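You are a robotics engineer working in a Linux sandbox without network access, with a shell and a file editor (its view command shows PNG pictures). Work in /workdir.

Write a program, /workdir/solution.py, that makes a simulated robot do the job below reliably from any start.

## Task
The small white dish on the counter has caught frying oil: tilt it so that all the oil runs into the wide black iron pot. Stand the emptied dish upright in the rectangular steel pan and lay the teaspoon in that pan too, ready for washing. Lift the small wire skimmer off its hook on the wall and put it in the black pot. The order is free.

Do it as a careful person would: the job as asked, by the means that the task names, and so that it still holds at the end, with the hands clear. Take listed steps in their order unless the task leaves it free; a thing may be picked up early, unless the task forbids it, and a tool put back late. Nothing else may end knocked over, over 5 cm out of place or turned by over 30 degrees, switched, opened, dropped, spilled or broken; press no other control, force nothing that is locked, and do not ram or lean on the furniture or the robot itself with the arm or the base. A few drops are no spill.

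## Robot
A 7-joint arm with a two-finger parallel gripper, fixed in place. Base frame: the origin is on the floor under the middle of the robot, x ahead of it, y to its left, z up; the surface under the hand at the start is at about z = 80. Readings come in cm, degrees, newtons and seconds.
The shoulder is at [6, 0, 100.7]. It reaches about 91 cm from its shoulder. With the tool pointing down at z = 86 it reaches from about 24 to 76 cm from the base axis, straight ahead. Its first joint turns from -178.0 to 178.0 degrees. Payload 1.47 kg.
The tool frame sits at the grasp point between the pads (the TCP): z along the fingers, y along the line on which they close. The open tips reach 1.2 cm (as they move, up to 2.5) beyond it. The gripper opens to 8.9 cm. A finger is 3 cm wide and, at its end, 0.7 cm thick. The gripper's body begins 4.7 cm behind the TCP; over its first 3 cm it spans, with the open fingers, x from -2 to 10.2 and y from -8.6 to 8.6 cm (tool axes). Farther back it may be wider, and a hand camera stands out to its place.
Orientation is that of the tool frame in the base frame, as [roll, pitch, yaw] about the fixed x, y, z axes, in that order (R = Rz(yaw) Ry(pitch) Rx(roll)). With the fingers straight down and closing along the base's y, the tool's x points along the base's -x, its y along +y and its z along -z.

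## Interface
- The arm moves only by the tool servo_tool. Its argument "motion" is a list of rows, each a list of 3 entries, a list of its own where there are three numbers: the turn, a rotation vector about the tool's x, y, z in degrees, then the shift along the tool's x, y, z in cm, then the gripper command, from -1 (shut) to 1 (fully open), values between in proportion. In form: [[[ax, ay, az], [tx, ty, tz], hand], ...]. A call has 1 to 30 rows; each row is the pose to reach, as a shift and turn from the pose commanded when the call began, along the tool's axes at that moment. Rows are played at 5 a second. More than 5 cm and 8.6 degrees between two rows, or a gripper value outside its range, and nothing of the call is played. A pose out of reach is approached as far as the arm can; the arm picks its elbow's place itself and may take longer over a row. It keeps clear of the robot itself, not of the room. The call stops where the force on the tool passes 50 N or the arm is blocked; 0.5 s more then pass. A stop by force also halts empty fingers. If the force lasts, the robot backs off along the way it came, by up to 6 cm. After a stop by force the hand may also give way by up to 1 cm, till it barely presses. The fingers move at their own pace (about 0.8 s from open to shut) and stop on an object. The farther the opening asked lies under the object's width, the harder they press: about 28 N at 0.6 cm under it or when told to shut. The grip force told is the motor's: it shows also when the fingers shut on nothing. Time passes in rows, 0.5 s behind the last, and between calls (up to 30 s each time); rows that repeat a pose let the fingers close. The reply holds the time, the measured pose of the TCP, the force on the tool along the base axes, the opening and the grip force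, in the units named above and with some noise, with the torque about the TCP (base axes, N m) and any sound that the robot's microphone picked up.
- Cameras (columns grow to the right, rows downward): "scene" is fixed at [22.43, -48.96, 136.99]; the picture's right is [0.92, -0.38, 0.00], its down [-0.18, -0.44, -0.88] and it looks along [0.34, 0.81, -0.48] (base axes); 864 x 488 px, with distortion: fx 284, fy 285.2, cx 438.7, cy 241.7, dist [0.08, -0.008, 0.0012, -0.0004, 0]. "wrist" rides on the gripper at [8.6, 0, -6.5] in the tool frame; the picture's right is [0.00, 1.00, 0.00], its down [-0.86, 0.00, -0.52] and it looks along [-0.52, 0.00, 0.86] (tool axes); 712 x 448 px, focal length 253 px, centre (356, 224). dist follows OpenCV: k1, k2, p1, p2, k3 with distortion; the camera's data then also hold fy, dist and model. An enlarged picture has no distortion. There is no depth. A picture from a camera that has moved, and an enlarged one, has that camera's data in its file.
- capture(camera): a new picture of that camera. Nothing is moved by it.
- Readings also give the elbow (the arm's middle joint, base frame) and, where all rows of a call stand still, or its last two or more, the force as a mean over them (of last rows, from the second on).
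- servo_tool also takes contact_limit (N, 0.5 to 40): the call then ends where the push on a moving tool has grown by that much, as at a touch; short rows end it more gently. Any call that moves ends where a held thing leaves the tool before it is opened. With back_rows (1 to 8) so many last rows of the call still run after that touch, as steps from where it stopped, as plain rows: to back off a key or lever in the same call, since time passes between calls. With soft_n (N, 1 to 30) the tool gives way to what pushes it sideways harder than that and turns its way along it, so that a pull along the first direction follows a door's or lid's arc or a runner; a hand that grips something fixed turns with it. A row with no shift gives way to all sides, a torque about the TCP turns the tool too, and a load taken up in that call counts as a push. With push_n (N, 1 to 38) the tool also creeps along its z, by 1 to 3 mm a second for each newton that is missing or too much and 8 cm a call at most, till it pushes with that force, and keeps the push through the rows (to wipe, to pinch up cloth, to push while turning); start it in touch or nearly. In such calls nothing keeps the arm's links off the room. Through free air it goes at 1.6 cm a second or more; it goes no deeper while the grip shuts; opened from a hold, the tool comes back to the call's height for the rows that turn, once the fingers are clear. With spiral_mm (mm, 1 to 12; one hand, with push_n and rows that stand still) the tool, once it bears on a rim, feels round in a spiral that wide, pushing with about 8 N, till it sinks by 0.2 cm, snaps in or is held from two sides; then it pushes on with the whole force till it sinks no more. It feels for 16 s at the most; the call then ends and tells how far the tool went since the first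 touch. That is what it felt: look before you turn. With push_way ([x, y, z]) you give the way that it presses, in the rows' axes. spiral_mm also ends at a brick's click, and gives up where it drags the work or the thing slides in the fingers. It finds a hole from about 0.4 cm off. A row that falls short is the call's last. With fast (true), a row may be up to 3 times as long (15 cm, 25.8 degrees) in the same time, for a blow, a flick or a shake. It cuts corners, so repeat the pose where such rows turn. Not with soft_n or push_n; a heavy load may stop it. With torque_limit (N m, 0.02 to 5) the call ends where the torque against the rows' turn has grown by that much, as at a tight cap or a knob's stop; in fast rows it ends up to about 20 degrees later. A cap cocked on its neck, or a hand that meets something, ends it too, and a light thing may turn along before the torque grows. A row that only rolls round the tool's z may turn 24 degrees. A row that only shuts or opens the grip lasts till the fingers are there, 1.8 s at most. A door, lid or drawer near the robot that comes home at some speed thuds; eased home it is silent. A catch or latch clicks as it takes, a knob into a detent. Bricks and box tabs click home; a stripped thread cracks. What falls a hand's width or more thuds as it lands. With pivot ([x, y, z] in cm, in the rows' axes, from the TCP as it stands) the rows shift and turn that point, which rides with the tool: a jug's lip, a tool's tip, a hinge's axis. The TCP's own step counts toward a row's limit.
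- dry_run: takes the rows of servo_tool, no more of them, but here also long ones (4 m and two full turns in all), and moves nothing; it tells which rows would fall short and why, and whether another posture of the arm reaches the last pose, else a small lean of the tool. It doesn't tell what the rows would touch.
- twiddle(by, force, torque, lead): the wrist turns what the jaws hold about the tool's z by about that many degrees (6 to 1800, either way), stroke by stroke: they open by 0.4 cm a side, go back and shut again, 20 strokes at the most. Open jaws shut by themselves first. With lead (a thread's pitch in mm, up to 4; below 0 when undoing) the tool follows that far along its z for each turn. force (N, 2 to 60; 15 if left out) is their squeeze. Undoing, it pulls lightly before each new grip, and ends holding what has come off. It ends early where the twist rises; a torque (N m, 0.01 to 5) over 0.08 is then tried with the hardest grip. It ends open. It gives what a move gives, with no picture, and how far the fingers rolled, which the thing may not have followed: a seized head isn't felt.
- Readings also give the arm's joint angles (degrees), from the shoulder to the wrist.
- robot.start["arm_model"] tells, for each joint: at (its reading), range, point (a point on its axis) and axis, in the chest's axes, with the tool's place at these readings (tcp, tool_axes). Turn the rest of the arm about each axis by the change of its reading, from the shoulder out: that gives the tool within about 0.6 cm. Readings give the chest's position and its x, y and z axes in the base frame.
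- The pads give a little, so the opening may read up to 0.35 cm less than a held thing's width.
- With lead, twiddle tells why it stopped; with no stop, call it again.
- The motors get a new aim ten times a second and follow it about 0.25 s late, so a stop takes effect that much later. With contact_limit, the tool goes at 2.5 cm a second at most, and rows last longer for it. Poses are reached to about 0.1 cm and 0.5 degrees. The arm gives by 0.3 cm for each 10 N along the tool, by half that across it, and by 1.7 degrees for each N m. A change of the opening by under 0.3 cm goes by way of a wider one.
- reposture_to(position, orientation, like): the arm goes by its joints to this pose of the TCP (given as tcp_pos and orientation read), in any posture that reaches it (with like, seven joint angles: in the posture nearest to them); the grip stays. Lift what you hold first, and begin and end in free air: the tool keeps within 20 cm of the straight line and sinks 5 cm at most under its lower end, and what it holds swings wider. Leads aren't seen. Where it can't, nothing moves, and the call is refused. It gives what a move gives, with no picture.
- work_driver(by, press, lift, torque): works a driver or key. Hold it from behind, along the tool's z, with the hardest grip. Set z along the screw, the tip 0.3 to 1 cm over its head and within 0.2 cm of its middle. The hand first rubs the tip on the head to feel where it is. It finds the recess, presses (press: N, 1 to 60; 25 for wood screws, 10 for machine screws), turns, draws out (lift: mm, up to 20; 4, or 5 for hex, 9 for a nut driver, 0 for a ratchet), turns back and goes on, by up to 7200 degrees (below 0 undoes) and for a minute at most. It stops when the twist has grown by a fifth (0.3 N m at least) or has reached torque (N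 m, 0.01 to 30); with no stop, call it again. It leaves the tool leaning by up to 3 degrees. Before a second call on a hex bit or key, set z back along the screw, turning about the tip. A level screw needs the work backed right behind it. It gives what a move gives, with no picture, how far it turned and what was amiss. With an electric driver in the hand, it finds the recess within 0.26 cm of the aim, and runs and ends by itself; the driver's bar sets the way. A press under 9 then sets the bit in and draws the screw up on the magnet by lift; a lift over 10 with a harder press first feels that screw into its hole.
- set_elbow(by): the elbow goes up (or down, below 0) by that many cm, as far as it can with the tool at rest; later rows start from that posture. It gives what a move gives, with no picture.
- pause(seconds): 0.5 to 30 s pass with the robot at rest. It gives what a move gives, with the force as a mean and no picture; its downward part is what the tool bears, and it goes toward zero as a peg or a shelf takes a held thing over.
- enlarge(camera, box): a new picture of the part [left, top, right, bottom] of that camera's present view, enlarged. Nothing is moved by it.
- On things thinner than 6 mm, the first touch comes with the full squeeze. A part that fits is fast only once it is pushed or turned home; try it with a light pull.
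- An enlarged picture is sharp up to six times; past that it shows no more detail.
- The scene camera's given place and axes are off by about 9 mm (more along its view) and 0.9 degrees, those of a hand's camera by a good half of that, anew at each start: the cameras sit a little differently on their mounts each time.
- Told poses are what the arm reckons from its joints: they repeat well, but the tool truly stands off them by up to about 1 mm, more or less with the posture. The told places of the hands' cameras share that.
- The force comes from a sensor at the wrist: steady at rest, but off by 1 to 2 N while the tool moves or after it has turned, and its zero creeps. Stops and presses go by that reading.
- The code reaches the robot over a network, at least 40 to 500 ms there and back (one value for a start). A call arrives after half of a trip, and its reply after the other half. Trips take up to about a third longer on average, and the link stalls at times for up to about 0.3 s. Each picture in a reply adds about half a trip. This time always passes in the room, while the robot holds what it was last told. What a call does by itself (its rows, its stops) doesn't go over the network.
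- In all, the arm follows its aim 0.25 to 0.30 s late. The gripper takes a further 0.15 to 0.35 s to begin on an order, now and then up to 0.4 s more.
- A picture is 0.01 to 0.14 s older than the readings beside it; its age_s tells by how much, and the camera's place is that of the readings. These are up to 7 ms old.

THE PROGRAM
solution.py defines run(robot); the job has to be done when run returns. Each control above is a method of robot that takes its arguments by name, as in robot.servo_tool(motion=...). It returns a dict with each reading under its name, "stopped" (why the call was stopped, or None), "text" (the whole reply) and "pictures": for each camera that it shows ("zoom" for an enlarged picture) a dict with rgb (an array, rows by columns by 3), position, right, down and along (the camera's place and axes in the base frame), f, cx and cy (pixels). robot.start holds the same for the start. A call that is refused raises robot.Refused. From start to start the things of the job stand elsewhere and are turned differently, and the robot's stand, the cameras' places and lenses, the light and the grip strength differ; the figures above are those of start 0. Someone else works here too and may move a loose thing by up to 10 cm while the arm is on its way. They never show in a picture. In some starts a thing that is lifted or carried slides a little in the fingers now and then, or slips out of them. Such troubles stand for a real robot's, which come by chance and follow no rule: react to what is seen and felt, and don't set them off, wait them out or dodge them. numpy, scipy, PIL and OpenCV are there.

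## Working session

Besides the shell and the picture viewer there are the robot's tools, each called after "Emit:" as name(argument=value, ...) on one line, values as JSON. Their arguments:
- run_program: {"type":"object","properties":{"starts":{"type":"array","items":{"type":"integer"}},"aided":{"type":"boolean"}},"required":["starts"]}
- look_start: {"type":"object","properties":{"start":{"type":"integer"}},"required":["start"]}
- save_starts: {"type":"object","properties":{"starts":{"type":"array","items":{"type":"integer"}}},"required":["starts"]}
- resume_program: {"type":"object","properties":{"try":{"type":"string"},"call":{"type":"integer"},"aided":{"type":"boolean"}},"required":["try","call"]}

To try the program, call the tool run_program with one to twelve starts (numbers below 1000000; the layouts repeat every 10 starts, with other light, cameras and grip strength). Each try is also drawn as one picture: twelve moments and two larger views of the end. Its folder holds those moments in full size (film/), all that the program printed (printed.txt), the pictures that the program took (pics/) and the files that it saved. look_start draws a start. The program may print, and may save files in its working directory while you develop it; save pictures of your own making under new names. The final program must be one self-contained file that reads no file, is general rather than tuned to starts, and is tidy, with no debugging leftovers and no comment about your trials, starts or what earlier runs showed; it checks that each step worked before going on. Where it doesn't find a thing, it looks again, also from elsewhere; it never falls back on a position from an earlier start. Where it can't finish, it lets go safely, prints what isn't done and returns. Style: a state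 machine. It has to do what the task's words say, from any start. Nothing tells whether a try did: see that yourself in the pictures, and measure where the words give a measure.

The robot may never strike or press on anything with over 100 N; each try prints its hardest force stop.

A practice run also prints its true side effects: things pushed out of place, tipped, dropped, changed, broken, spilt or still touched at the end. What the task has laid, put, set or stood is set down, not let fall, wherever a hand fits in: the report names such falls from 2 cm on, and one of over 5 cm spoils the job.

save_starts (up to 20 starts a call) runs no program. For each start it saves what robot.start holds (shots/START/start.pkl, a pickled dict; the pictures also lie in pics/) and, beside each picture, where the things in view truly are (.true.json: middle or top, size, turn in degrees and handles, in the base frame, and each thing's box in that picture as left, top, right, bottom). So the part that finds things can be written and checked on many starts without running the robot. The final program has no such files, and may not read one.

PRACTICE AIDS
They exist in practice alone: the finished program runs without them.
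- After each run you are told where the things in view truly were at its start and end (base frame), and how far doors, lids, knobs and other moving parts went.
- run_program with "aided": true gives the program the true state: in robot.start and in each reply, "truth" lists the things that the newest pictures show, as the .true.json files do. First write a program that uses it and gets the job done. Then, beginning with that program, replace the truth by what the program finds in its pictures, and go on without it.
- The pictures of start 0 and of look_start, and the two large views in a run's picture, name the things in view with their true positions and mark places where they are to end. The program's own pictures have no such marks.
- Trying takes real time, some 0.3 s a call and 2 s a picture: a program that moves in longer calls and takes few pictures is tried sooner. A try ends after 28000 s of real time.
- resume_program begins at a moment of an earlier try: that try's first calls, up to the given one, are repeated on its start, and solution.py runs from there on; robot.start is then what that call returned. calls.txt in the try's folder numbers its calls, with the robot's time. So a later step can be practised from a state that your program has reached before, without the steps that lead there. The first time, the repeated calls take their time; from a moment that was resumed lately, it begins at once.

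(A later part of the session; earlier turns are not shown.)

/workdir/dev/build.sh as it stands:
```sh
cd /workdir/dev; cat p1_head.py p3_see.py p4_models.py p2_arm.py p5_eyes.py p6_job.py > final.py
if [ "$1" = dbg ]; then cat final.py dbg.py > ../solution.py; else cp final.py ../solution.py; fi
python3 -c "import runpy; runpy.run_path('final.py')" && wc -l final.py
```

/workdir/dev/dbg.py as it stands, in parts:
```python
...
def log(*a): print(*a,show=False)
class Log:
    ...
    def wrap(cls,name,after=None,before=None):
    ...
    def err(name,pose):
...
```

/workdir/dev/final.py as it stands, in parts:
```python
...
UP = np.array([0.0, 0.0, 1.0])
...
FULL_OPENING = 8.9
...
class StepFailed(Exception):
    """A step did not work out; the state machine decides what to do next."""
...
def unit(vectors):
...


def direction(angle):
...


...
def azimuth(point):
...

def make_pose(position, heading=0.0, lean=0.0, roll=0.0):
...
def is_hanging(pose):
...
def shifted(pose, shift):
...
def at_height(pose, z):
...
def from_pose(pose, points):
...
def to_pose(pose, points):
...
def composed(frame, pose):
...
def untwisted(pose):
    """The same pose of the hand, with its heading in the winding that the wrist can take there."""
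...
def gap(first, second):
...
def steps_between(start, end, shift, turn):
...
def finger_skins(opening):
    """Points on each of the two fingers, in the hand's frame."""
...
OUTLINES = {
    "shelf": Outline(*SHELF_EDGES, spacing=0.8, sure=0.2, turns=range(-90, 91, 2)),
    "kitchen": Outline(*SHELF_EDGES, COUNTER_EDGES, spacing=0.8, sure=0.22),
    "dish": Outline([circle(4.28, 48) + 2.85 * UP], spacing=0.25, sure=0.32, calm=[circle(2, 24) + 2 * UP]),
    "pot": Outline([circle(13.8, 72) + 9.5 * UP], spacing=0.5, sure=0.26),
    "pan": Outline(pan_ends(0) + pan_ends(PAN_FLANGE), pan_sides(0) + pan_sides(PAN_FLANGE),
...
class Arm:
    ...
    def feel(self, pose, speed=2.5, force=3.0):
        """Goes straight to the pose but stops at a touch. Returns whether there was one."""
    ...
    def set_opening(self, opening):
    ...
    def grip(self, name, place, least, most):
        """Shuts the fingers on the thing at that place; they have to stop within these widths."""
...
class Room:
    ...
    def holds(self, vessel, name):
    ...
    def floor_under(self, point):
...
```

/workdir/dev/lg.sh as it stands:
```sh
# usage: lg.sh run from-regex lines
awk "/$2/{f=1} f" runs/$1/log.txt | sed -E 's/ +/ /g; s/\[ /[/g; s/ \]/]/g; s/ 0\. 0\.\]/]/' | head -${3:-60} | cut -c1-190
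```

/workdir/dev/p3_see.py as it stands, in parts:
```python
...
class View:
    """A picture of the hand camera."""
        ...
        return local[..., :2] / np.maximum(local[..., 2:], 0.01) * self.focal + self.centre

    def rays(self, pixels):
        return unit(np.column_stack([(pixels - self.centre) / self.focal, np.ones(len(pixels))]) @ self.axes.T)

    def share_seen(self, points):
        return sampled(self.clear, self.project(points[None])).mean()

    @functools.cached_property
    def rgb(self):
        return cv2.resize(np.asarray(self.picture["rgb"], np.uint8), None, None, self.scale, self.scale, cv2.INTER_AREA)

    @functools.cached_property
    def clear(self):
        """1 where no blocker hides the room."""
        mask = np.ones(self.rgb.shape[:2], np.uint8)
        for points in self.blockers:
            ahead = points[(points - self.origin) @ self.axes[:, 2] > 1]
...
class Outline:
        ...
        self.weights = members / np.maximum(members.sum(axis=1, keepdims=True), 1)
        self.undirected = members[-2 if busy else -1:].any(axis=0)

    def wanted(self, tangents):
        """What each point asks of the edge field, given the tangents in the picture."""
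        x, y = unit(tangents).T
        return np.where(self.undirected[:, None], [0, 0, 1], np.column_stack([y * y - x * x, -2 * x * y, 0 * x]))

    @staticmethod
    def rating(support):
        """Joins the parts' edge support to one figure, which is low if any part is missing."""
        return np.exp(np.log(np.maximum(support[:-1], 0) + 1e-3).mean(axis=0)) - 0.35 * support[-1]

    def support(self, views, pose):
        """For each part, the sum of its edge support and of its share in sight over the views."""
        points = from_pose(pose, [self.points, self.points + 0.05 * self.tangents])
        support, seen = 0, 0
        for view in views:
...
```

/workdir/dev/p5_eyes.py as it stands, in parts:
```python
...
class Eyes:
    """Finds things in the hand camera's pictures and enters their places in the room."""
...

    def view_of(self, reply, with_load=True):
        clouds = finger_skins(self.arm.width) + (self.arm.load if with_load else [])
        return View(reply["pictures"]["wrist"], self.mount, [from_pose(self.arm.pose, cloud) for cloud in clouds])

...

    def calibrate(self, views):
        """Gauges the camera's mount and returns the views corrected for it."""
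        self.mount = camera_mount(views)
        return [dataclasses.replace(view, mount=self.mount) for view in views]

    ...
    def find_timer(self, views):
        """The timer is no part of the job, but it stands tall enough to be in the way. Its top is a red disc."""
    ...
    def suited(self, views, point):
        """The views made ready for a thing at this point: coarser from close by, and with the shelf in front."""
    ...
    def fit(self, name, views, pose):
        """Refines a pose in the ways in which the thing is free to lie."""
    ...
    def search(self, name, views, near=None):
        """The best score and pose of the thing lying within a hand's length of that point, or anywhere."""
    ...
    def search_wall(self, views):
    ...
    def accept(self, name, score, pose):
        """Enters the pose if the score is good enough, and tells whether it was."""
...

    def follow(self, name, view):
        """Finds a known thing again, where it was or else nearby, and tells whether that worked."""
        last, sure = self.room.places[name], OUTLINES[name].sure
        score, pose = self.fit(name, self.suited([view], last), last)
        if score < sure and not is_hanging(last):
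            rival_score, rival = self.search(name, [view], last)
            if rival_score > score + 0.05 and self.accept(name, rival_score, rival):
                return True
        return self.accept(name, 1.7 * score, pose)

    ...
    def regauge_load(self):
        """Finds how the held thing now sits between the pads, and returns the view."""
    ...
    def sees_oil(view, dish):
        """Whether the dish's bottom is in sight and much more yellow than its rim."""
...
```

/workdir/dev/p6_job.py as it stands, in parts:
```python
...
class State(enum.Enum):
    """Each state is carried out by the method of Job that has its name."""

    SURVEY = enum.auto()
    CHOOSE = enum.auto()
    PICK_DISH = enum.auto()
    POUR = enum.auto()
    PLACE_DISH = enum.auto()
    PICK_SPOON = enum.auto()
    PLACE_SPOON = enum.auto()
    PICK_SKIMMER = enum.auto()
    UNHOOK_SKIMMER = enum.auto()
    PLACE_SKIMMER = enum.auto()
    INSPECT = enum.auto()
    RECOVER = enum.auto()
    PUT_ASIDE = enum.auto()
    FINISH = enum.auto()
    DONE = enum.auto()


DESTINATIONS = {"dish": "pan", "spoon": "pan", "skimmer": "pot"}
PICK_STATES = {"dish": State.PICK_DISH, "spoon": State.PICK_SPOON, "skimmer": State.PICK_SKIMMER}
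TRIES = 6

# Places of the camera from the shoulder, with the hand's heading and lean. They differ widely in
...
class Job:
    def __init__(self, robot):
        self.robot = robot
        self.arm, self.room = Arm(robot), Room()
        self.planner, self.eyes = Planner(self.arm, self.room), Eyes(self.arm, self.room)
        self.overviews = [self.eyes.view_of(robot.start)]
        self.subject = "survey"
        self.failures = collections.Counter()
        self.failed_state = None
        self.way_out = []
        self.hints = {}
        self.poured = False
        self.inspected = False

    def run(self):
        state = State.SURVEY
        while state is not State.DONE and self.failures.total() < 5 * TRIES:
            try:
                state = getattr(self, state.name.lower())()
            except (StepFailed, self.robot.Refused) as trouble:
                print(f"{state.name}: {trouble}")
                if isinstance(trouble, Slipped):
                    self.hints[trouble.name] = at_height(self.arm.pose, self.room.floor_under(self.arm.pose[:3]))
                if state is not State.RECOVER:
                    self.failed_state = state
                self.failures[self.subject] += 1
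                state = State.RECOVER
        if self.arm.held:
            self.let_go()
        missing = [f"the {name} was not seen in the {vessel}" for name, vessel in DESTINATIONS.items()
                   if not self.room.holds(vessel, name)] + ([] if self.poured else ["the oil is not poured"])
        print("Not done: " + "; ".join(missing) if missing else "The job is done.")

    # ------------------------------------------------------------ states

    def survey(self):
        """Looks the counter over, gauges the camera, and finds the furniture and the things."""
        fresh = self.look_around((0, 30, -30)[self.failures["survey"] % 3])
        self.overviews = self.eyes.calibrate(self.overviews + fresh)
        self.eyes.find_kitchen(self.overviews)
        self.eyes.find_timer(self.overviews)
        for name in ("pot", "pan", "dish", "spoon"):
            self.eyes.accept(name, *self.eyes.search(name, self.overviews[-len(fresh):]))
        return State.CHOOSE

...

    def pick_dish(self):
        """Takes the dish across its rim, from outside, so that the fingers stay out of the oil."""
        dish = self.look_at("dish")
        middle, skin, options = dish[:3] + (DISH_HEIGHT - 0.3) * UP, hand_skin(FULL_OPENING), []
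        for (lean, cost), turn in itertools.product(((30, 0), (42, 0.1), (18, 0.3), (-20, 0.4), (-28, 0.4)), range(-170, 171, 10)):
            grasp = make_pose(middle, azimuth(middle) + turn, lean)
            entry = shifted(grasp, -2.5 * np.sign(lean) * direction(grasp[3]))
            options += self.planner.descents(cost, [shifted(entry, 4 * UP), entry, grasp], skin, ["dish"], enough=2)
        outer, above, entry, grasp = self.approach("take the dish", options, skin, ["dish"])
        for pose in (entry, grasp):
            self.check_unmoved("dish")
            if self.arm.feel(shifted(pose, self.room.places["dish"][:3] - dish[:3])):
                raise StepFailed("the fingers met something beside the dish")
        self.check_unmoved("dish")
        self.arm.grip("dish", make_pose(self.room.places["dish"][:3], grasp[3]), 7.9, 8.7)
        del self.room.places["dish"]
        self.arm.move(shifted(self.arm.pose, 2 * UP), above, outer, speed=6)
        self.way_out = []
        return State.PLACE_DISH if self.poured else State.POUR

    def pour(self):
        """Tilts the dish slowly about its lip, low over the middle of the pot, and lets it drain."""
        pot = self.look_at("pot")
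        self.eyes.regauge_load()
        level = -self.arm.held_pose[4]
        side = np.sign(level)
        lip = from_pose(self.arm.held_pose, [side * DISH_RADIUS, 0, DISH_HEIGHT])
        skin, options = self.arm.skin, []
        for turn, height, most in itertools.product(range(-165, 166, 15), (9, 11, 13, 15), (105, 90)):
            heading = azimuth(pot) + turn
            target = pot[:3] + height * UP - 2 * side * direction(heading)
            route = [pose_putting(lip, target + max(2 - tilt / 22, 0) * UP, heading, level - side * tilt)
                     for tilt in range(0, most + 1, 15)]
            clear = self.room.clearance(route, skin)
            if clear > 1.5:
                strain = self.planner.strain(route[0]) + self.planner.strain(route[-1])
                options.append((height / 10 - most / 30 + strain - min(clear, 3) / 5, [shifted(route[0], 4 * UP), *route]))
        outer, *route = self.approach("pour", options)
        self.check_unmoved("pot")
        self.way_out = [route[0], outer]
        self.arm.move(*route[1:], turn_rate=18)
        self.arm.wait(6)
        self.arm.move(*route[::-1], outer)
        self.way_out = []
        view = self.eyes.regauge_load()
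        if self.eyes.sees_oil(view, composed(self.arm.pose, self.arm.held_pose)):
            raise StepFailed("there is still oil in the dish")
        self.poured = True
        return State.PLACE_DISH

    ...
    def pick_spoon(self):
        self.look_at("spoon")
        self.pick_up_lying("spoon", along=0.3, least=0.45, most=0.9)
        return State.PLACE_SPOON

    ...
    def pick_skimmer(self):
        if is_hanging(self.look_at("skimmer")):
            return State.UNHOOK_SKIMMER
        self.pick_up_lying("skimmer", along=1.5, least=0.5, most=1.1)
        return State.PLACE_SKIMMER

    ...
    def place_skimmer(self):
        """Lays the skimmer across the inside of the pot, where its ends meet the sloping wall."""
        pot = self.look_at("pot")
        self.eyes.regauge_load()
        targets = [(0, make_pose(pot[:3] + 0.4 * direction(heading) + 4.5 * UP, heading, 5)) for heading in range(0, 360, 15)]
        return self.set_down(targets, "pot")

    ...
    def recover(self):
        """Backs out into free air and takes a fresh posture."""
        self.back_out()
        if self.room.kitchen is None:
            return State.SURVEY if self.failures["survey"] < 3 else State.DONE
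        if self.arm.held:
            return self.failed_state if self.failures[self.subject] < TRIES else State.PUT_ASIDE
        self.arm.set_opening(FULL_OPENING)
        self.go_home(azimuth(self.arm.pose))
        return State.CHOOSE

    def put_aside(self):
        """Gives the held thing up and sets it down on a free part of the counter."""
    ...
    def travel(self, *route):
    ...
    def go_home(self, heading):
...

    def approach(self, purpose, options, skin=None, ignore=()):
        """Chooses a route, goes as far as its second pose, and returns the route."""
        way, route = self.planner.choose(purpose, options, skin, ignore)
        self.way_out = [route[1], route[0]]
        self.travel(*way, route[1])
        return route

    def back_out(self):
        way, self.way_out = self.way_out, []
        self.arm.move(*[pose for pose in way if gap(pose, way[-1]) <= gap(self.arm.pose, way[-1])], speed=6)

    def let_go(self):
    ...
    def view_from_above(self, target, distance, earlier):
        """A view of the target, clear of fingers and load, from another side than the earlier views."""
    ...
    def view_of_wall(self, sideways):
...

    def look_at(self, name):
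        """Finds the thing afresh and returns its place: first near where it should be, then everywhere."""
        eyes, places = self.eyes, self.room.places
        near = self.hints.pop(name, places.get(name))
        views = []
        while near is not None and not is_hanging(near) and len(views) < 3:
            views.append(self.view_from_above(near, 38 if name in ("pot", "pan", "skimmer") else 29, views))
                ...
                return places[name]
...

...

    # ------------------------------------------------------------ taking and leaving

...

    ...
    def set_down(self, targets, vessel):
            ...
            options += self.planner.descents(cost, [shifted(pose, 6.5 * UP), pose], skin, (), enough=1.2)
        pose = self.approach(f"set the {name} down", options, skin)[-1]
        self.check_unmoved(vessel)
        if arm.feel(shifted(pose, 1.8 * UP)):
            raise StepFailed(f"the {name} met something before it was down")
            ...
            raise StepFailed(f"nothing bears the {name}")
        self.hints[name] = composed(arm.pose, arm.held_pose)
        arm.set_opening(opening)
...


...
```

```bash
cd /workdir; cp -r dev /tmp/dev_ctx2; python3 - <<'EOF'
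import re
def sub(path, old, new, count=1):
    s=open(path).read()
    assert s.count(old)>=1, (path, old)
    if count: assert s.count(old)==count, (path, old, s.count(old))
    open(path,'w').write(s.replace(old,new))
def between(path, a, b, new):
    s=open(path).read(); i=s.index(a); j=s.index(b,i)
    open(path,'w').write(s[:i]+new+s[j:])

E='dev/p5_eyes.py'
between(E,'    def view_of(','    def calibrate','''    def view_of(self, reply):
        clouds = finger_skins(self.arm.width) + self.arm.load
        return View(reply["pictures"]["wrist"], self.mount, [from_pose(self.arm.pose, cloud) for cloud in clouds])

    def capture(self):
        return self.view_of(self.arm.robot.capture(camera="wrist"))

''')
between(E,'    def follow(','    @staticmethod\n    def sees_oil','''    def locate(self, name, view, last):
        """The score and pose of the thing, at its last place if it is surely there, or else nearby."""
        score, pose = self.fit(name, self.suited([view], last), last)
        if score < OUTLINES[name].sure and not is_hanging(last):
            rival_score, rival = self.search(name, [view], last)
            if rival_score > max(score + 0.05, OUTLINES[name].sure):
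                return rival_score, rival
        return score, pose

    def share_shown(self, name, view, least_angle):
        """How much of the thing's least visible part the view should show; 0 if it looks too flatly or from afar."""
        place, outline = self.room.places.get(name), OUTLINES[name]
        if place is None:
            return 0
        sight = to_pose(place, view.origin) - outline.points.mean(axis=0)
        if np.linalg.norm(sight) > 55 or unit(sight)[2] < np.sin(np.radians(least_angle)):
            return 0
        return outline.support(self.suited([view], place), place)[1][:-1].min()

    def review(self, view, names):
        """Follows those of the things that the view shows well."""
        self.find_timer([view])
        for name in names:
            if self.share_shown(name, view, least_angle=35) > 0.45:
                self.accept(name, *self.locate(name, view, self.room.places[name]))

    def misses(self, name, view):
        """Whether the view shows that the thing is no longer at its place. If it is, the place is refined."""
        share = self.share_shown(name, view, least_angle=17)
        if share < 0.33:
            return False
        score, pose = self.locate(name, view, self.room.places[name])
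        if score < min(share, 0.55) * OUTLINES[name].sure or gap(pose, self.room.places[name]) > 1:
            return True
        self.room.places[name] = pose
        return False

''')
between('dev/p3_see.py','    def share_seen','    @functools.cached_property\n    def rgb','')

J='dev/p6_job.py'
sub(J,'    CHOOSE = enum.auto()\n','    CHOOSE = enum.auto()\n    FIND = enum.auto()\n')
sub(J,'TRIES = 6\n','ON_COUNTER = "pot", "pan", "dish", "spoon"\nTRIES = 6\n')
sub(J,'        self.hints = {}\n','        self.tried_poses = []\n        self.hints = {}\n')
sub(J,'''                    self.hints[trouble.name] = at_height(self.arm.pose, self.room.floor_under(self.arm.pose[:3]))
''','''                    tcp = self.arm.pose[:3]
                    self.hints[trouble.name] = at_height(make_pose(tcp), self.room.floor_under(tcp))
''')
between(J,'        for name in ("pot", "pan", "dish", "spoon"):\n            self.eyes.accept','    def pick_dish','''        for name in ON_COUNTER:
            score, pose = self.eyes.search(name, self.overviews[-len(fresh):])
            if not self.eyes.accept(name, score, pose):
                self.hints[name] = pose
        return State.CHOOSE

    def choose(self):
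        for name in DESTINATIONS:
            if not self.is_done(name) and self.failures[name] < TRIES:
                self.subject, self.inspected = name, False
                return State.FIND
        self.subject = "end"
        return State.FINISH if self.inspected else State.INSPECT

    def find(self):
        for vessel in ("pot", "pan"):
            if vessel not in self.room.places:
                self.look_at(vessel)
        if is_hanging(self.look_at(self.subject)):
            return State.UNHOOK_SKIMMER
        return State.CHOOSE if self.is_done(self.subject) else PICK_STATES[self.subject]

''')
sub(J,'''    # ------------------------------------------------------------ states
''','''    def is_done(self, name):
        return self.room.holds(DESTINATIONS[name], name) and (name != "dish" or self.poured)

    # ------------------------------------------------------------ states
''')
sub(J,'dish = self.look_at("dish")','dish = self.room.places["dish"]')
between(J,'        for pose in (entry, grasp):','        del self.room.places["dish"]','''        across = direction(grasp[3] + 90)
        for pose in (entry, grasp):
            self.check_unmoved("dish")
            correction = across * (across @ (self.room.places["dish"] - dish)[:3])
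            if self.arm.feel(shifted(pose, correction)):
                raise StepFailed("the fingers met something beside the dish")
        self.check_unmoved("dish")
        self.arm.grip("dish", make_pose(dish[:3] + correction, grasp[3]), 7.9, 8.7)
''')
sub(J,'        view = self.eyes.regauge_load()\n        if self.eyes.sees_oil(view, ','        if self.eyes.sees_oil(self.eyes.capture(), ')
sub(J,'        self.eyes.regauge_load()\n','',4)
sub(J,'        self.look_at("spoon")\n','')
sub(J,'        if is_hanging(self.look_at("skimmer")):\n            return State.UNHOOK_SKIMMER\n','')
sub(J,'0.4 * direction(heading) + 4.5 * UP, heading, 5)','0.8 * direction(heading) + 4 * UP, heading, 12)')
sub(J,'"""Lays the skimmer across the inside of the pot, where its ends meet the sloping wall."""','"""Lays the skimmer across the inside of the pot, basket down, so that both ends meet the sloping wall."""')
sub(J,'''        self.arm.set_opening(FULL_OPENING)
        self.go_home(azimuth(self.arm.pose))
''','''        self.arm.set_opening(FULL_OPENING)
        self.go_home(azimuth(self.arm.pose))
        if self.failures[self.subject] == TRIES // 2:
            self.room.places.pop(self.subject, None)  # it may have been mistaken for something else
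''')
between(J,'    def approach(','    def back_out','''    def approach(self, purpose, options, skin=None, ignore=()):
        """Chooses a route, rather one not tried before, goes as far as its second pose, and returns the route."""
        options = [(cost + 0.5 * sum(steps_between(route[-1], pose, 2, 25) < 1 for pose in self.tried_poses), route)
                   for cost, route in options]
        way, route = self.planner.choose(purpose, options, skin, ignore)
        self.tried_poses.append(route[-1])
        self.way_out = [route[1], route[0]]
        self.travel(*way, route[1])
        return route

''')
between(J,'    def look_at(','    # ------------------------------------------------------------ taking','''    def look_near(self, name, guess):
        """Whether a fresh view confirms the guess, or two views agree on another place nearby."""
        views = []
        while guess is not None and not is_hanging(guess) and len(views) < 4:
            views.append(self.view_from_above(guess, 29 if name in ("dish", "spoon") else 38, views))
            self.eyes.review(views[-1], [other for other in ON_COUNTER if other != name])
            score, pose = self.eyes.locate(name, views[-1], guess)
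            if self.eyes.accept(name, score, pose):
                if gap(pose, guess) < 2:
                    return True
                guess = pose
        self.room.places.pop(name, None)
        return False

    def look_along_wall(self):
        self.go_home(self.room.kitchen[3])
        return any(self.eyes.accept("skimmer", *self.eyes.search_wall([self.view_of_wall(sideways)])) for sideways in (0, 10, -10))

    def look_everywhere(self, name):
        views = []
        for x, y in ((-20, -12), (-22, 22), (4, 14), (2, -14)):
            views.append(self.view_from_above(from_pose(self.room.kitchen, [x, y, 0]), 42, []))
            self.eyes.review(views[-1], ON_COUNTER)
        return self.look_near(name, self.eyes.search(name, views)[1])

    def look_at(self, name):
        """Finds the thing afresh and returns its place: first near where it should be, then everywhere."""
        if not (self.look_near(name, self.hints.pop(name, self.room.places.get(name)))
                or (name == "skimmer" and self.look_along_wall()) or self.look_everywhere(name)):
            raise StepFailed(f"the {name} is nowhere to be seen")
        return self.room.places[name]

    def check_unmoved(self, *names):
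        """Looks from where the hand is, and fails if one of these things has been moved."""
        view = self.eyes.capture()
        for name in filter(self.room.places.__contains__, names):
            if self.eyes.misses(name, view):
                raise StepFailed(f"the {name} is not where it was")

''')
between(J,'        self.check_unmoved(vessel)\n        if arm.feel(shifted(pose, 1.8','        self.hints[name] = composed','''        # A thing that has slid in the fingers touches early with one end; another lean makes up for that.
        for lean in (0, 10, -10, 20, -20):
            self.check_unmoved(*landmarks)
            leaning = composed(pose, make_pose(np.zeros(3), 0, lean))
            above, below = (shifted(untwisted(leaning), height * UP) for height in (6.5, -2))
            if lean:
                arm.feel(above, force=6)
            if not arm.feel(shifted(below, 3.5 * UP)):
                break
        else:
            raise StepFailed(f"the {name} met something before it was down")
        self.check_unmoved(*landmarks)
        if not arm.feel(below, speed=1.2, force=2.5):
            raise StepFailed(f"nothing bears the {name}")
''')
sub(J,'''        pose = self.approach(f"set the {name} down", options, skin)[-1]
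''','''        pose = self.approach(f"set the {name} down", options, skin)[-1]
        landmarks = [other for other in self.room.places if other == vessel or (other == "dish" and self.room.holds(vessel, other))]
''')
sub(J,'for name in filter(self.room.places.__contains__, names):','for name in names:')
sub(J,'''            leaning = composed(pose, make_pose(np.zeros(3), 0, lean))
            above, below = (shifted(untwisted(leaning), height * UP) for height in (6.5, -2))
            if lean:
                arm.feel(above, force=6)
            if not arm.feel(shifted(below, 3.5 * UP)):
''','''            above, nearly, below = (pose + [0, 0, height, 0, lean, 0] for height in (6.5, 1.5, -2))
            if lean:
                arm.feel(above, force=6)
            if not arm.feel(nearly):
''')

D='dev/dbg.py'
s=open(D).read()
s=re.sub(r"    wrap\(Eyes,'regauge_load'.*\n","""    def loc(self,r,b,name,view,last):
        who=_sys._getframe(2).f_code.co_name
        if who=='misses': log('      check',name,'%.2f'%r[0],'share %.2f'%self.share_shown(name,view,0),r[1].round(1),err(name,r[1]))
    wrap(Eyes,'locate',loc)
    wrap(Eyes,'sees_oil')
    Eyes.sees_oil=staticmethod(_oil)
""",s)
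s=s.replace("    wrap(Eyes,'sees_oil')\n    Eyes.sees_oil=staticmethod(_oil)\n","")
open(D,'w').write(s)
EOF
bash dev/build.sh dbg; python3 -m pyflakes dev/final.py 2>&1 | head
```

```text
1333 final.py
python3.13: No module named pyflakes
```

Emit:
run_program(starts=[9,14,20,21,22,23,24,25,26,27,28,29], aided=true)

```text
start 9: the program ran to its end; ended at 241 s after 130 calls; force stops 0; side effects: none; picture: runs/009_start9/film.png
truly, at the start (base frame, cm): dip dish middle [55.9, 25.4, 81.5], turned -2.0 degrees; iron pot middle [60.5, -7.5, 84.8], turned 0.0 degrees; steel pan middle [35.7, 26.7, 82.0], turned 5.0 degrees; teaspoon middle [36.5, 8.2, 80.7], turned 60.0 degrees; small skimmer middle [84.1, 15.0, 130.6], turned -90.0 degrees; dial middle [32.0, -16.0, 84.8], turned to 0.0 degrees (shut 0.0, open 355.0)
truly, at the end (base frame, cm): dip dish middle [41.0, 27.4, 81.9], turned -130.0 degrees; iron pot middle [60.5, -7.5, 84.8], turned 0.0 degrees; steel pan middle [35.7, 26.7, 82.0], turned 5.0 degrees; teaspoon middle [32.4, 26.5, 81.1], turned 149.0 degrees; small skimmer middle [60.7, -7.4, 84.5], turned -104.0 degrees; dial middle [32.0, -16.0, 84.8], turned to 0.0 degrees (shut 0.0, open 355.0); kitchen timer middle [32.0, -16.0, 81.7], turned -90.0 degrees
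truly, parts that move: dial turns from 0 (shut) to 355 (open) degrees: 0 at the start, 0 to 0 on the way, 0 at the end
The job is done.

start 14: the program ran to its end; ended at 234 s after 132 calls; force stops 0; side effects: none; picture: runs/009_start14/film.png
truly, at the start (base frame, cm): dip dish middle [47.0, 10.0, 81.5], turned -90.0 degrees; iron pot middle [60.5, -7.5, 84.8], turned 0.0 degrees; steel pan middle [34.8, 30.2, 82.0], turned 39.0 degrees; teaspoon middle [30.2, 2.9, 80.7], turned -170.0 degrees; small skimmer middle [84.1, 15.0, 130.6], turned -90.0 degrees; dial middle [32.0, -16.0, 84.8], turned to 0.0 degrees (shut 0.0, open 355.0)
truly, at the end (base frame, cm): dip dish middle [38.9, 33.5, 81.9], turned 13.0 degrees; iron pot middle [60.5, -7.5, 84.8], turned 0.0 degrees; steel pan middle [34.8, 30.2, 82.0], turned 40.0 degrees; teaspoon middle [31.8, 27.9, 81.1], turned -104.0 degrees; small skimmer middle [60.9, -7.5, 84.7], turned -106.0 degrees; dial middle [32.0, -16.0, 84.8], turned to 0.0 degrees (shut 0.0, open 355.0); kitchen timer middle [32.0, -16.0, 81.7], turned -90.0 degrees
truly, parts that move: dial turns from 0 (shut) to 355 (open) degrees: 0 at the start, 0 to 0 on the way, 0 at the end; left fryer power button slides from 0 (shut) to 4 (open) mm: -0 at the start, -0 to -0 on the way, -0 at the end
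The job is done.

start 20: the program ran to its end; ended at 344 s after 172 calls; force stops 0; side effects: something was spilt; picture: runs/009_start20/film.png
truly, at the start (base frame, cm): dip dish middle [47.0, 20.0, 81.5], turned -90.0 degrees; iron pot middle [60.5, 2.5, 84.8], turned 0.0 degrees; steel pan middle [41.8, 39.0, 82.0], turned -25.0 degrees; teaspoon middle [31.8, 12.1, 80.7], turned -10.0 degrees; small skimmer middle [84.1, 25.0, 130.6], turned -90.0 degrees; dial middle [32.0, -6.0, 84.8], turned to 0.0 degrees (shut 0.0, open 355.0); kitchen timer middle [32.0, -6.0, 81.7], turned -90.0 degrees
truly, at the end (base frame, cm): dip dish middle [53.4, 35.7, 81.9], turned -119.0 degrees; iron pot middle [60.5, 2.5, 84.8], turned 0.0 degrees; steel pan middle [47.6, 38.5, 82.0], turned -25.0 degrees; teaspoon middle [44.5, 39.9, 81.1], turned 11.0 degrees; small skimmer middle [61.3, 2.6, 84.9], turned -89.0 degrees; dial middle [32.0, -6.0, 84.8], turned to 0.0 degrees (shut 0.0, open 355.0); kitchen timer middle [32.0, -6.0, 81.7], turned -90.0 degrees
truly, parts that move: dial turns from 0 (shut) to 355 (open) degrees: 0 at the start, 0 to 0 on the way, 0 at the end; left fryer power button slides from 0 (shut) to 4 (open) mm: -0 at the start, -0 to -0 on the way, -0 at the end
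POUR: the dish has slipped out of the fingers
PICK_DISH: the fingers met something beside the dish
PICK_SPOON: the spoon has slipped out of the fingers
The job is done.

start 21: the program ran to its end; ended at 245 s after 124 calls; force stops 0; side effects: none; picture: runs/009_start21/film.png
truly, at the start (base frame, cm): dip dish middle [35.3, -0.8, 81.5], turned 5.0 degrees; iron pot middle [62.2, -4.7, 84.8], turned 156.0 degrees; steel pan middle [51.8, 31.2, 82.0], turned 90.0 degrees; teaspoon middle [26.0, 21.9, 80.7], turned -70.0 degrees; small skimmer middle [84.1, 15.0, 130.6], turned -90.0 degrees; dial middle [32.0, -16.0, 84.8], turned to 0.0 degrees (shut 0.0, open 355.0)
truly, at the end (base frame, cm): dip dish middle [51.6, 26.1, 81.9], turned -143.0 degrees; iron pot middle [62.2, -4.7, 84.8], turned 156.0 degrees; steel pan middle [51.8, 31.2, 82.0], turned 90.0 degrees; teaspoon middle [50.7, 35.2, 81.1], turned -121.0 degrees; small skimmer middle [62.9, -4.5, 84.8], turned -89.0 degrees; dial middle [32.0, -16.0, 84.8], turned to 0.0 degrees (shut 0.0, open 355.0); kitchen timer middle [32.0, -16.0, 81.7], turned -90.0 degrees
truly, parts that move: dial turns from 0 (shut) to 355 (open) degrees: 0 at the start, 0 to 0 on the way, 0 at the end; left fryer power button slides from 0 (shut) to 4 (open) mm: -0 at the start, -0 to -0 on the way, -0 at the end; left fryer thermostat turns from 0 (shut) to 270 (open) degrees: 0 at the start, 0 to 0 on the way, 0 at the end
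The job is done.

start 22: the program ran to its end; ended at 284 s after 129 calls; force stops 0; side effects: none; picture: runs/009_start22/film.png
truly, at the start (base frame, cm): dip dish middle [27.2, 7.3, 81.5], turned -126.0 degrees; iron pot middle [60.5, -2.5, 84.8], turned 0.0 degrees; steel pan middle [48.9, 37.6, 82.0], turned -13.0 degrees; teaspoon middle [28.2, 21.7, 80.7], turned 107.0 degrees; small skimmer middle [84.1, 20.0, 130.6], turned -90.0 degrees; dial middle [32.0, -11.0, 84.8], turned to 0.0 degrees (shut 0.0, open 355.0); kitchen timer middle [32.0, -11.0, 81.7], turned -90.0 degrees
truly, at the end (base frame, cm): dip dish middle [43.7, 38.6, 81.9], turned 94.0 degrees; iron pot middle [60.5, -2.5, 84.8], turned 0.0 degrees; steel pan middle [48.9, 37.6, 82.0], turned -13.0 degrees; teaspoon middle [52.2, 36.8, 81.1], turned 124.0 degrees; small skimmer middle [60.7, -2.5, 84.4], turned -90.0 degrees; dial middle [32.0, -11.0, 84.8], turned to 0.0 degrees (shut 0.0, open 355.0); kitchen timer middle [32.0, -11.0, 81.7], turned -90.0 degrees
truly, parts that move: dial turns from 0 (shut) to 355 (open) degrees: 0 at the start, 0 to 0 on the way, 0 at the end
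The job is done.

start 23: the program ran to its end; ended at 277 s after 123 calls; force stops 0; side effects: none; picture: runs/009_start23/film.png
truly, at the start (base frame, cm): dip dish middle [47.0, 5.0, 81.5], turned -90.0 degrees; iron pot middle [60.5, -12.5, 84.8], turned 0.0 degrees; steel pan middle [37.6, 24.6, 82.0], turned -1.0 degrees; teaspoon middle [28.4, -3.9, 80.7], turned 20.0 degrees; small skimmer middle [84.1, 10.0, 130.6], turned -90.0 degrees; dial middle [32.0, -21.0, 84.8], turned to 0.0 degrees (shut 0.0, open 355.0)
truly, at the end (base frame, cm): dip dish middle [42.9, 24.5, 81.9], turned -117.0 degrees; iron pot middle [60.5, -12.5, 84.8], turned 0.0 degrees; steel pan middle [37.6, 24.6, 82.0], turned -1.0 degrees; teaspoon middle [33.6, 24.7, 81.1], turned 143.0 degrees; small skimmer middle [61.2, -12.7, 84.9], turned -105.0 degrees; dial middle [32.0, -21.0, 84.8], turned to 0.0 degrees (shut 0.0, open 355.0)
truly, parts that move: dial turns from 0 (shut) to 355 (open) degrees: 0 at the start, 0 to 0 on the way, 0 at the end
The job is done.

start 24: the program ran to its end; ended at 273 s after 145 calls; force stops 0; side effects: none; picture: runs/009_start24/film.png
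truly, at the start (base frame, cm): dip dish middle [47.0, 10.0, 81.5], turned -90.0 degrees; iron pot middle [60.5, -7.5, 84.8], turned 0.0 degrees; steel pan middle [34.8, 30.2, 82.0], turned 39.0 degrees; teaspoon middle [30.2, 2.9, 80.7], turned -170.0 degrees; small skimmer middle [84.1, 15.0, 130.6], turned -90.0 degrees; dial middle [32.0, -16.0, 84.8], turned to 0.0 degrees (shut 0.0, open 355.0)
truly, at the end (base frame, cm): dip dish middle [38.8, 33.7, 81.9], turned 16.0 degrees; iron pot middle [60.5, -7.5, 84.8], turned 0.0 degrees; steel pan middle [34.8, 30.2, 82.0], turned 40.0 degrees; teaspoon middle [31.9, 28.0, 81.1], turned -102.0 degrees; small skimmer middle [60.7, -7.6, 84.6], turned -105.0 degrees; dial middle [32.0, -16.0, 84.8], turned to 0.0 degrees (shut 0.0, open 355.0); kitchen timer middle [32.0, -16.0, 81.7], turned -90.0 degrees
truly, parts that move: dial turns from 0 (shut) to 355 (open) degrees: 0 at the start, 0 to 0 on the way, 0 at the end; left fryer power button slides from 0 (shut) to 4 (open) mm: -0 at the start, -0 to -0 on the way, -0 at the end
PICK_SPOON: the spoon is not where it was
The job is done.

start 25: the program ran to its end; ended at 263 s after 152 calls; force stops 0; side effects: none; picture: runs/009_start25/film.png
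truly, at the start (base frame, cm): dip dish middle [58.7, 8.4, 81.5], turned 104.0 degrees; iron pot middle [65.5, -12.5, 84.8], turned 0.0 degrees; steel pan middle [49.5, 29.7, 82.0], turned -3.0 degrees; teaspoon middle [33.6, -7.7, 80.7], turned 79.0 degrees; small skimmer middle [89.1, 10.0, 130.6], turned -90.0 degrees
truly, at the end (base frame, cm): dip dish middle [54.6, 29.9, 81.9], turned -147.0 degrees; iron pot middle [65.5, -12.5, 84.8], turned 0.0 degrees; steel pan middle [49.5, 29.7, 82.0], turned -2.0 degrees; teaspoon middle [45.1, 30.2, 81.1], turned 142.0 degrees; small skimmer middle [65.5, -12.6, 84.5], turned -104.0 degrees; dial middle [37.0, -21.0, 84.8], turned to 0.0 degrees (shut 0.0, open 355.0)
truly, parts that move: dial turns from 0 (shut) to 355 (open) degrees: 0 at the start, 0 to 0 on the way, 0 at the end; left fryer power button slides from 0 (shut) to 4 (open) mm: -0 at the start, -0 to -0 on the way, -0 at the end; left fryer thermostat turns from 0 (shut) to 270 (open) degrees: 0 at the start, 0 to 0 on the way, 0 at the end
PLACE_SPOON: the spoon has slipped out of the fingers
The job is done.

start 26: the program ran to its end; ended at 233 s after 123 calls; force stops 0; side effects: none; picture: runs/009_start26/film.png
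truly, at the start (base frame, cm): dip dish middle [40.8, -12.8, 81.5], turned 8.0 degrees; iron pot middle [41.0, -44.5, 84.8], turned -45.0 degrees; steel pan middle [51.9, 3.5, 82.0], turned 145.0 degrees; teaspoon middle [29.5, -19.7, 80.7], turned 176.0 degrees; small skimmer middle [73.6, -45.4, 130.6], turned -135.0 degrees
truly, at the end (base frame, cm): dip dish middle [57.1, 0.0, 81.9], turned 8.0 degrees; iron pot middle [41.0, -44.5, 84.8], turned -45.0 degrees; steel pan middle [51.9, 3.5, 82.0], turned 145.0 degrees; teaspoon middle [49.2, 5.4, 81.1], turned -179.0 degrees; small skimmer middle [41.6, -45.0, 84.8], turned -134.0 degrees; dial middle [14.8, -30.4, 84.8], turned to 0.0 degrees (shut 0.0, open 355.0); kitchen timer middle [14.8, -30.4, 81.7], turned -135.0 degrees
truly, parts that move: dial turns from 0 (shut) to 355 (open) degrees: 0 at the start, 0 to 0 on the way, 0 at the end
The job is done.

start 27: the program ran to its end; ended at 233 s after 129 calls; force stops 0; side effects: none; picture: runs/009_start27/film.png
truly, at the start (base frame, cm): dip dish middle [52.0, 5.0, 81.5], turned -90.0 degrees; iron pot middle [65.5, -12.5, 84.8], turned 0.0 degrees; steel pan middle [46.7, 23.9, 82.0], turned 0.0 degrees; teaspoon middle [34.2, -1.8, 80.7], turned 179.0 degrees; small skimmer middle [89.1, 10.0, 130.6], turned -90.0 degrees; dial middle [37.0, -21.0, 84.8], turned to 0.0 degrees (shut 0.0, open 355.0)
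truly, at the end (base frame, cm): dip dish middle [51.9, 23.8, 81.9], turned -127.0 degrees; iron pot middle [65.5, -12.5, 84.8], turned 0.0 degrees; steel pan middle [46.7, 23.9, 82.0], turned 0.0 degrees; teaspoon middle [42.7, 24.1, 81.1], turned -145.0 degrees; small skimmer middle [65.6, -12.5, 84.5], turned -105.0 degrees; dial middle [37.0, -21.0, 84.8], turned to 0.0 degrees (shut 0.0, open 355.0)
truly, parts that move: dial turns from 0 (shut) to 355 (open) degrees: 0 at the start, 0 to 0 on the way, 0 at the end
The job is done.

start 28: the program ran to its end; ended at 264 s after 139 calls; force stops 0; side effects: none; picture: runs/009_start28/film.png
truly, at the start (base frame, cm): dip dish middle [47.0, 15.0, 81.5], turned -90.0 degrees; iron pot middle [60.5, -2.5, 84.8], turned 0.0 degrees; steel pan middle [35.0, 32.1, 82.0], turned -171.0 degrees; teaspoon middle [31.6, 9.8, 80.7], turned -147.0 degrees; dial middle [32.0, -11.0, 84.8], turned to 0.0 degrees (shut 0.0, open 355.0)
truly, at the end (base frame, cm): dip dish middle [40.2, 33.3, 81.9], turned -119.0 degrees; iron pot middle [60.5, -2.5, 84.8], turned 0.0 degrees; steel pan middle [35.0, 32.1, 82.0], turned -171.0 degrees; teaspoon middle [31.9, 31.3, 81.1], turned 156.0 degrees; small skimmer middle [61.4, -2.5, 85.0], turned -90.0 degrees; dial middle [32.0, -11.0, 84.8], turned to 0.0 degrees (shut 0.0, open 355.0); kitchen timer middle [32.0, -11.0, 81.7], turned -90.0 degrees
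truly, parts that move: dial turns from 0 (shut) to 355 (open) degrees: 0 at the start, 0 to 0 on the way, 0 at the end
PICK_SPOON: the spoon is not where it was
The job is done.

start 29: the program ran to its end; ended at 257 s after 127 calls; force stops 0; side effects: none; picture: runs/009_start29/film.png
truly, at the start (base frame, cm): dip dish middle [55.9, 25.4, 81.5], turned -2.0 degrees; iron pot middle [60.5, -7.5, 84.8], turned 0.0 degrees; steel pan middle [35.7, 26.7, 82.0], turned 5.0 degrees; teaspoon middle [36.5, 8.2, 80.7], turned 60.0 degrees; small skimmer middle [84.1, 15.0, 130.6], turned -90.0 degrees; dial middle [32.0, -16.0, 84.8], turned to 0.0 degrees (shut 0.0, open 355.0)
truly, at the end (base frame, cm): dip dish middle [41.3, 27.6, 81.9], turned -131.0 degrees; iron pot middle [60.5, -7.5, 84.8], turned 0.0 degrees; steel pan middle [35.7, 26.7, 82.0], turned 5.0 degrees; teaspoon middle [31.8, 26.2, 81.1], turned -31.0 degrees; small skimmer middle [61.2, -7.7, 84.9], turned -104.0 degrees; dial middle [32.0, -16.0, 84.8], turned to 0.0 degrees (shut 0.0, open 355.0); kitchen timer middle [32.0, -16.0, 81.7], turned -90.0 degrees
truly, parts that move: dial turns from 0 (shut) to 355 (open) degrees: 0 at the start, 0 to 0 on the way, 0 at the end
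The job is done.
```

```bash
cd /workdir; bash dev/lg.sh 009_start20 PICK_DISH 150 | grep -vE "review|CHOOSE" | head -90
```

```text
== PICK_DISH # 16 t 42.0 cpu 17 [31. -27. 5. 140. -9. 56. 44.]
 plan take the dish 66 [47. 20. 82.7 -94. 30. 0.] z 96.0 cpu 0.2
 pic # 19 check_unmoved [47.2 22.4 86.7 -94. 30. 0.]
 check dish 0.55 share 1.00 [47. 19.9 80. 0.1] err [-0.01 -0.05]
 pic # 21 check_unmoved [47.2 22.4 82.7 -94. 30. 0.]
 check dish 0.55 share 0.83 [47. 20. 80. 0.1] err [-0.01 -0.04]
 pic # 23 check_unmoved [47. 20. 82.7 -94. 30. 0.]
 check dish 0.55 share 0.76 [47. 19.9 80. 0.1] err [0.02 -0.06]
 grip dish 8.35 [-1.35 0. -2.34 -0. -30. -0.]
 # 25 in hand dish [-0.59 0.04 -1.12] tilt 0 at [47.2 22.4 85.3] w 8.35 t 59.5
== POUR # 25 t 59.5 cpu 18 [22. 23. 19. 106. -29. 77. 148.]
 plan get a view 19 [55.5 18.4 106.1 -72.4 30. 0.] z 106.1 cpu 0.1
 # 27 servo_tool stopped in row 10: the held thing left t [48.93, 21.61, 98.27] 0.76 [-0.1, 0.0, 0.2] []
 # 27 SLID dish [-9.26 0.53 -14.02] tilt 0 at [49.5 22.6 81.5] w 0.76 t 62.6
POUR: the dish has slipped out of the fingers
== RECOVER # 27 t 62.6 cpu 18 [22. 16. 19. 96. -28. 90. 136.]
== FIND # 30 t 70.5 cpu 18 [28. -23. -1. 97. -0. 106. 1.]
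 plan get a view 46 [41.2 17.7 100.5 26.7 15. 0.] z 100.5 cpu 0.1
 pic # 33 view_from_above [41.2 17.7 100.5 26.7 15. 0.]
 look_near dish 0.65 ok [49.5 22.5 80. 0.1] err [-0.02 -0.1]
== PICK_DISH # 33 t 73.8 cpu 19 [27. -27. -0. 141. 0. 51. -0.]
 plan take the dish 23 [49.5 22.5 82.7 -82.6 18. 0.] z 96.0 cpu 0.2
 # 35 servo_tool MOVED pan [41.8 39. 82.] [47.6 38.4 82.] -25.0 0 tcp [49.28, 24.97, 86.82] 81.4
 pic # 36 check_unmoved [49.2 25. 86.7 -82.6 18. 0.]
 check dish 0.49 share 1.00 [49.5 22.5 80. 0.1] err [-0. -0.07]
 # 37 servo_tool stopped in row 9: the force on the tool [49.21, 25.04, 83.68] 8.88 [0.1, 0.0, 0.0] []
PICK_DISH: the fingers met something beside the dish
== RECOVER # 37 t 84.5 cpu 20 [12. 24. 27. 111. -30. 61. 138.]
== FIND # 40 t 93.8 cpu 20 [34. -23. 0. 97. -0. 106. 0.]
 plan get a view 43 [41.8 18.5 100.5 27.4 15. 0.] z 100.5 cpu 0.1
 pic # 43 view_from_above [41.8 18.5 100.5 27.4 15. 0.]
 look_near dish 0.65 ok [49.5 22.5 80. 0.1] err [-0.02 -0.11]
== PICK_DISH # 43 t 97.1 cpu 21 [30. -25. -2. 140. -1. 51. 1.]
 plan take the dish 24 [49.5 22.5 82.7 27.4 42. 0.] z 96.0 cpu 0.1
 pic # 46 check_unmoved [47.3 21.3 86.7 27.4 42. 0.]
 check dish 0.59 share 1.00 [49.5 22.5 80. 0.1] err [0.03 -0.09]
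 pic # 48 check_unmoved [47.3 21.3 82.7 27.4 42. 0.]
 check dish 0.51 share 0.86 [49.5 22.5 80. 0.1] err [-0.02 -0.07]
 pic # 50 check_unmoved [49.5 22.5 82.7 27.4 42. 0.]
 check dish 0.40 share 0.77 [49.5 22.5 80. 0.1] err [-0. -0.07]
 grip dish 8.39 [-1.81 0. -2.01 0. -42. 0.]
 # 52 in hand dish [-0.7 -0.03 -0.96] tilt 1 at [47.3 21.4 85.5] w 8.39 t 113.4
== POUR # 52 t 113.4 cpu 22 [20. 1. 7. 160. 0. -23. 0.]
 plan get a view 13 [46. -13.5 102.1 47.6 42. 0.] z 102.1 cpu 0.2
 pic # 55 view_from_above [46. -13.5 102.1 47.6 42. 0.]
 look_near pot 0.43 ok [60.5 2.4 80. 0.1] err [0. -0.05]
 plan pour 106 [60.1 3.6 99.2 -72.4 -63. 0.] z 100.7 cpu 1.3
 pic # 59 check_unmoved [58.6 8.4 96.7 -72.4 42. 0.]
 check pot 0.44 share 0.71 [60.5 2.5 80. 0.1] err [-0.03 -0.04]
 pic # 64 pour [58.6 8.4 100.7 -72.4 42. 0.]
== PLACE_DISH # 64 t 153.0 cpu 26 [-15. 18. 48. 101. -54. 85. 118.]
 plan get a view 15 [29.3 49.9 102.1 -32.4 42. 0.] z 104.0 cpu 0.2
 # 66 SLID dish [-1.39 -0.02 -1.31] tilt 10 at [29.4 50.1 100.2] w 8.23 t 158.6
 pic # 67 view_from_above [29.3 49.9 102.1 -32.4 42. 0.]
 look_near pan 0.45 ok [47.6 38.5 80. 155.4] err [-0.01 -0.02]
 plan set the dish down 106 [53.4 35.8 83.1 10. 42. -0.] z 104.0 cpu 0.5
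 pic # 70 check_unmoved [53.4 35.8 89.6 10. 42. -0.]
 pic # 72 check_unmoved [53.4 35.8 84.6 10. 42. -0.]
 # 73 servo_tool stopped in row 4: the force on the tool [53.47, 35.74, 84.2] 8.23 [0.4, 0.3, 0.5] []
 # 74 servo_tool MOVED dish [53.2 35.7 82.3] [53.4 35.7 81.9] -119.0 0 tcp [53.47, 35.74, 84.2] 172.8
 plan get a view 39 [44.9 34.7 102. 7. 15. 0.] z 102.0 cpu 0.1
 pic # 78 view_from_above [44.9 34.7 102. 7. 15. 0.]
 look_near dish 0.47 ok [53.4 35.6 80.4 10.] err [-0.01 -0.07]
== FIND # 78 t 178.3 cpu 29 [-40. 22. 96. 111. -37. 65. 61.]
 plan get a view 68 [23.7 15.1 100.5 -19.9 15. 0.] z 100.5 cpu 0.2
 pic # 81 view_from_above [23.7 15.1 100.5 -19.9 15. 0.]
 look_near spoon 0.32 ok [31.8 12. 80. 350.5] err [0.01 -0.07]
== PICK_SPOON # 81 t 183.0 cpu 30 [-86. 64. 156. 152. -36. 93. 104.]
 plan take the spoon 8 [32.1 12. 82.4 -9.5] z 96.0 cpu 0.4
 pic # 85 check_unmoved [32.1 12. 87.4 -9.5]
 check spoon 0.30 share 1.00 [31.8 12. 80. 349.8] err [-0.01 -0.07]
 pic # 87 check_unmoved [32.1 12. 84.4 -10.2]
 check spoon 0.35 share 1.00 [31.8 12. 80. 350.2] err [-0.01 -0.07]
 pic # 89 check_unmoved [32.1 12. 83. -9.8]
 check spoon 0.38 share 1.00 [31.8 12. 80. 350.] err [-0.02 -0.1]
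 # 90 servo_tool stopped in row 5: the force on the tool [32.07, 12.0, 82.5] 2.97 [0.0, 0.5, 0.3] []
 grip spoon 0.64 [-0.29 -0.05 -2.7 -0.18]
 # 93 in hand spoon [-2.1 0.28 -6.74] tilt 5 at [30.1 12.6 80.7] w 0.0 t 201.5
PICK_SPOON: the spoon has slipped out of the fingers
== RECOVER # 93 t 201.5 cpu 31 [-87. 66. 117. 156. -57. 78. 80.]
== FIND # 96 t 210.8 cpu 31 [24. -23. 1. 97. 0. 106. -0.]
 plan get a view 68 [24. 15. 100.5 -20.4 15. 0.] z 100.5 cpu 0.1
 pic # 99 view_from_above [24. 15. 100.5 -20.4 15. 0.]
 look_near spoon 0.30 ok [30.1 12.5 80. 347.4] err [-0.02 -0.08]
 plan get a view 69 [16.1 21.4 94.9 -32.5 40. 0.] z 96.0 cpu 0.1
 pic # 102 view_from_above [16.1 21.4 94.9 -32.5 40. 0.]
 look_near spoon 0.36 ok [30.2 12.7 80. 347.1] err [0.06 0.07]
== PICK_SPOON # 102 t 218.8 cpu 32 [42. -46. 48. 153. -6. 75. 111.]
 plan take the spoon 8 [30.5 12.6 82.4 -12.9] z 96.0 cpu 0.4
 pic # 106 check_unmoved [30.5 12.6 87.4 -12.9]
```

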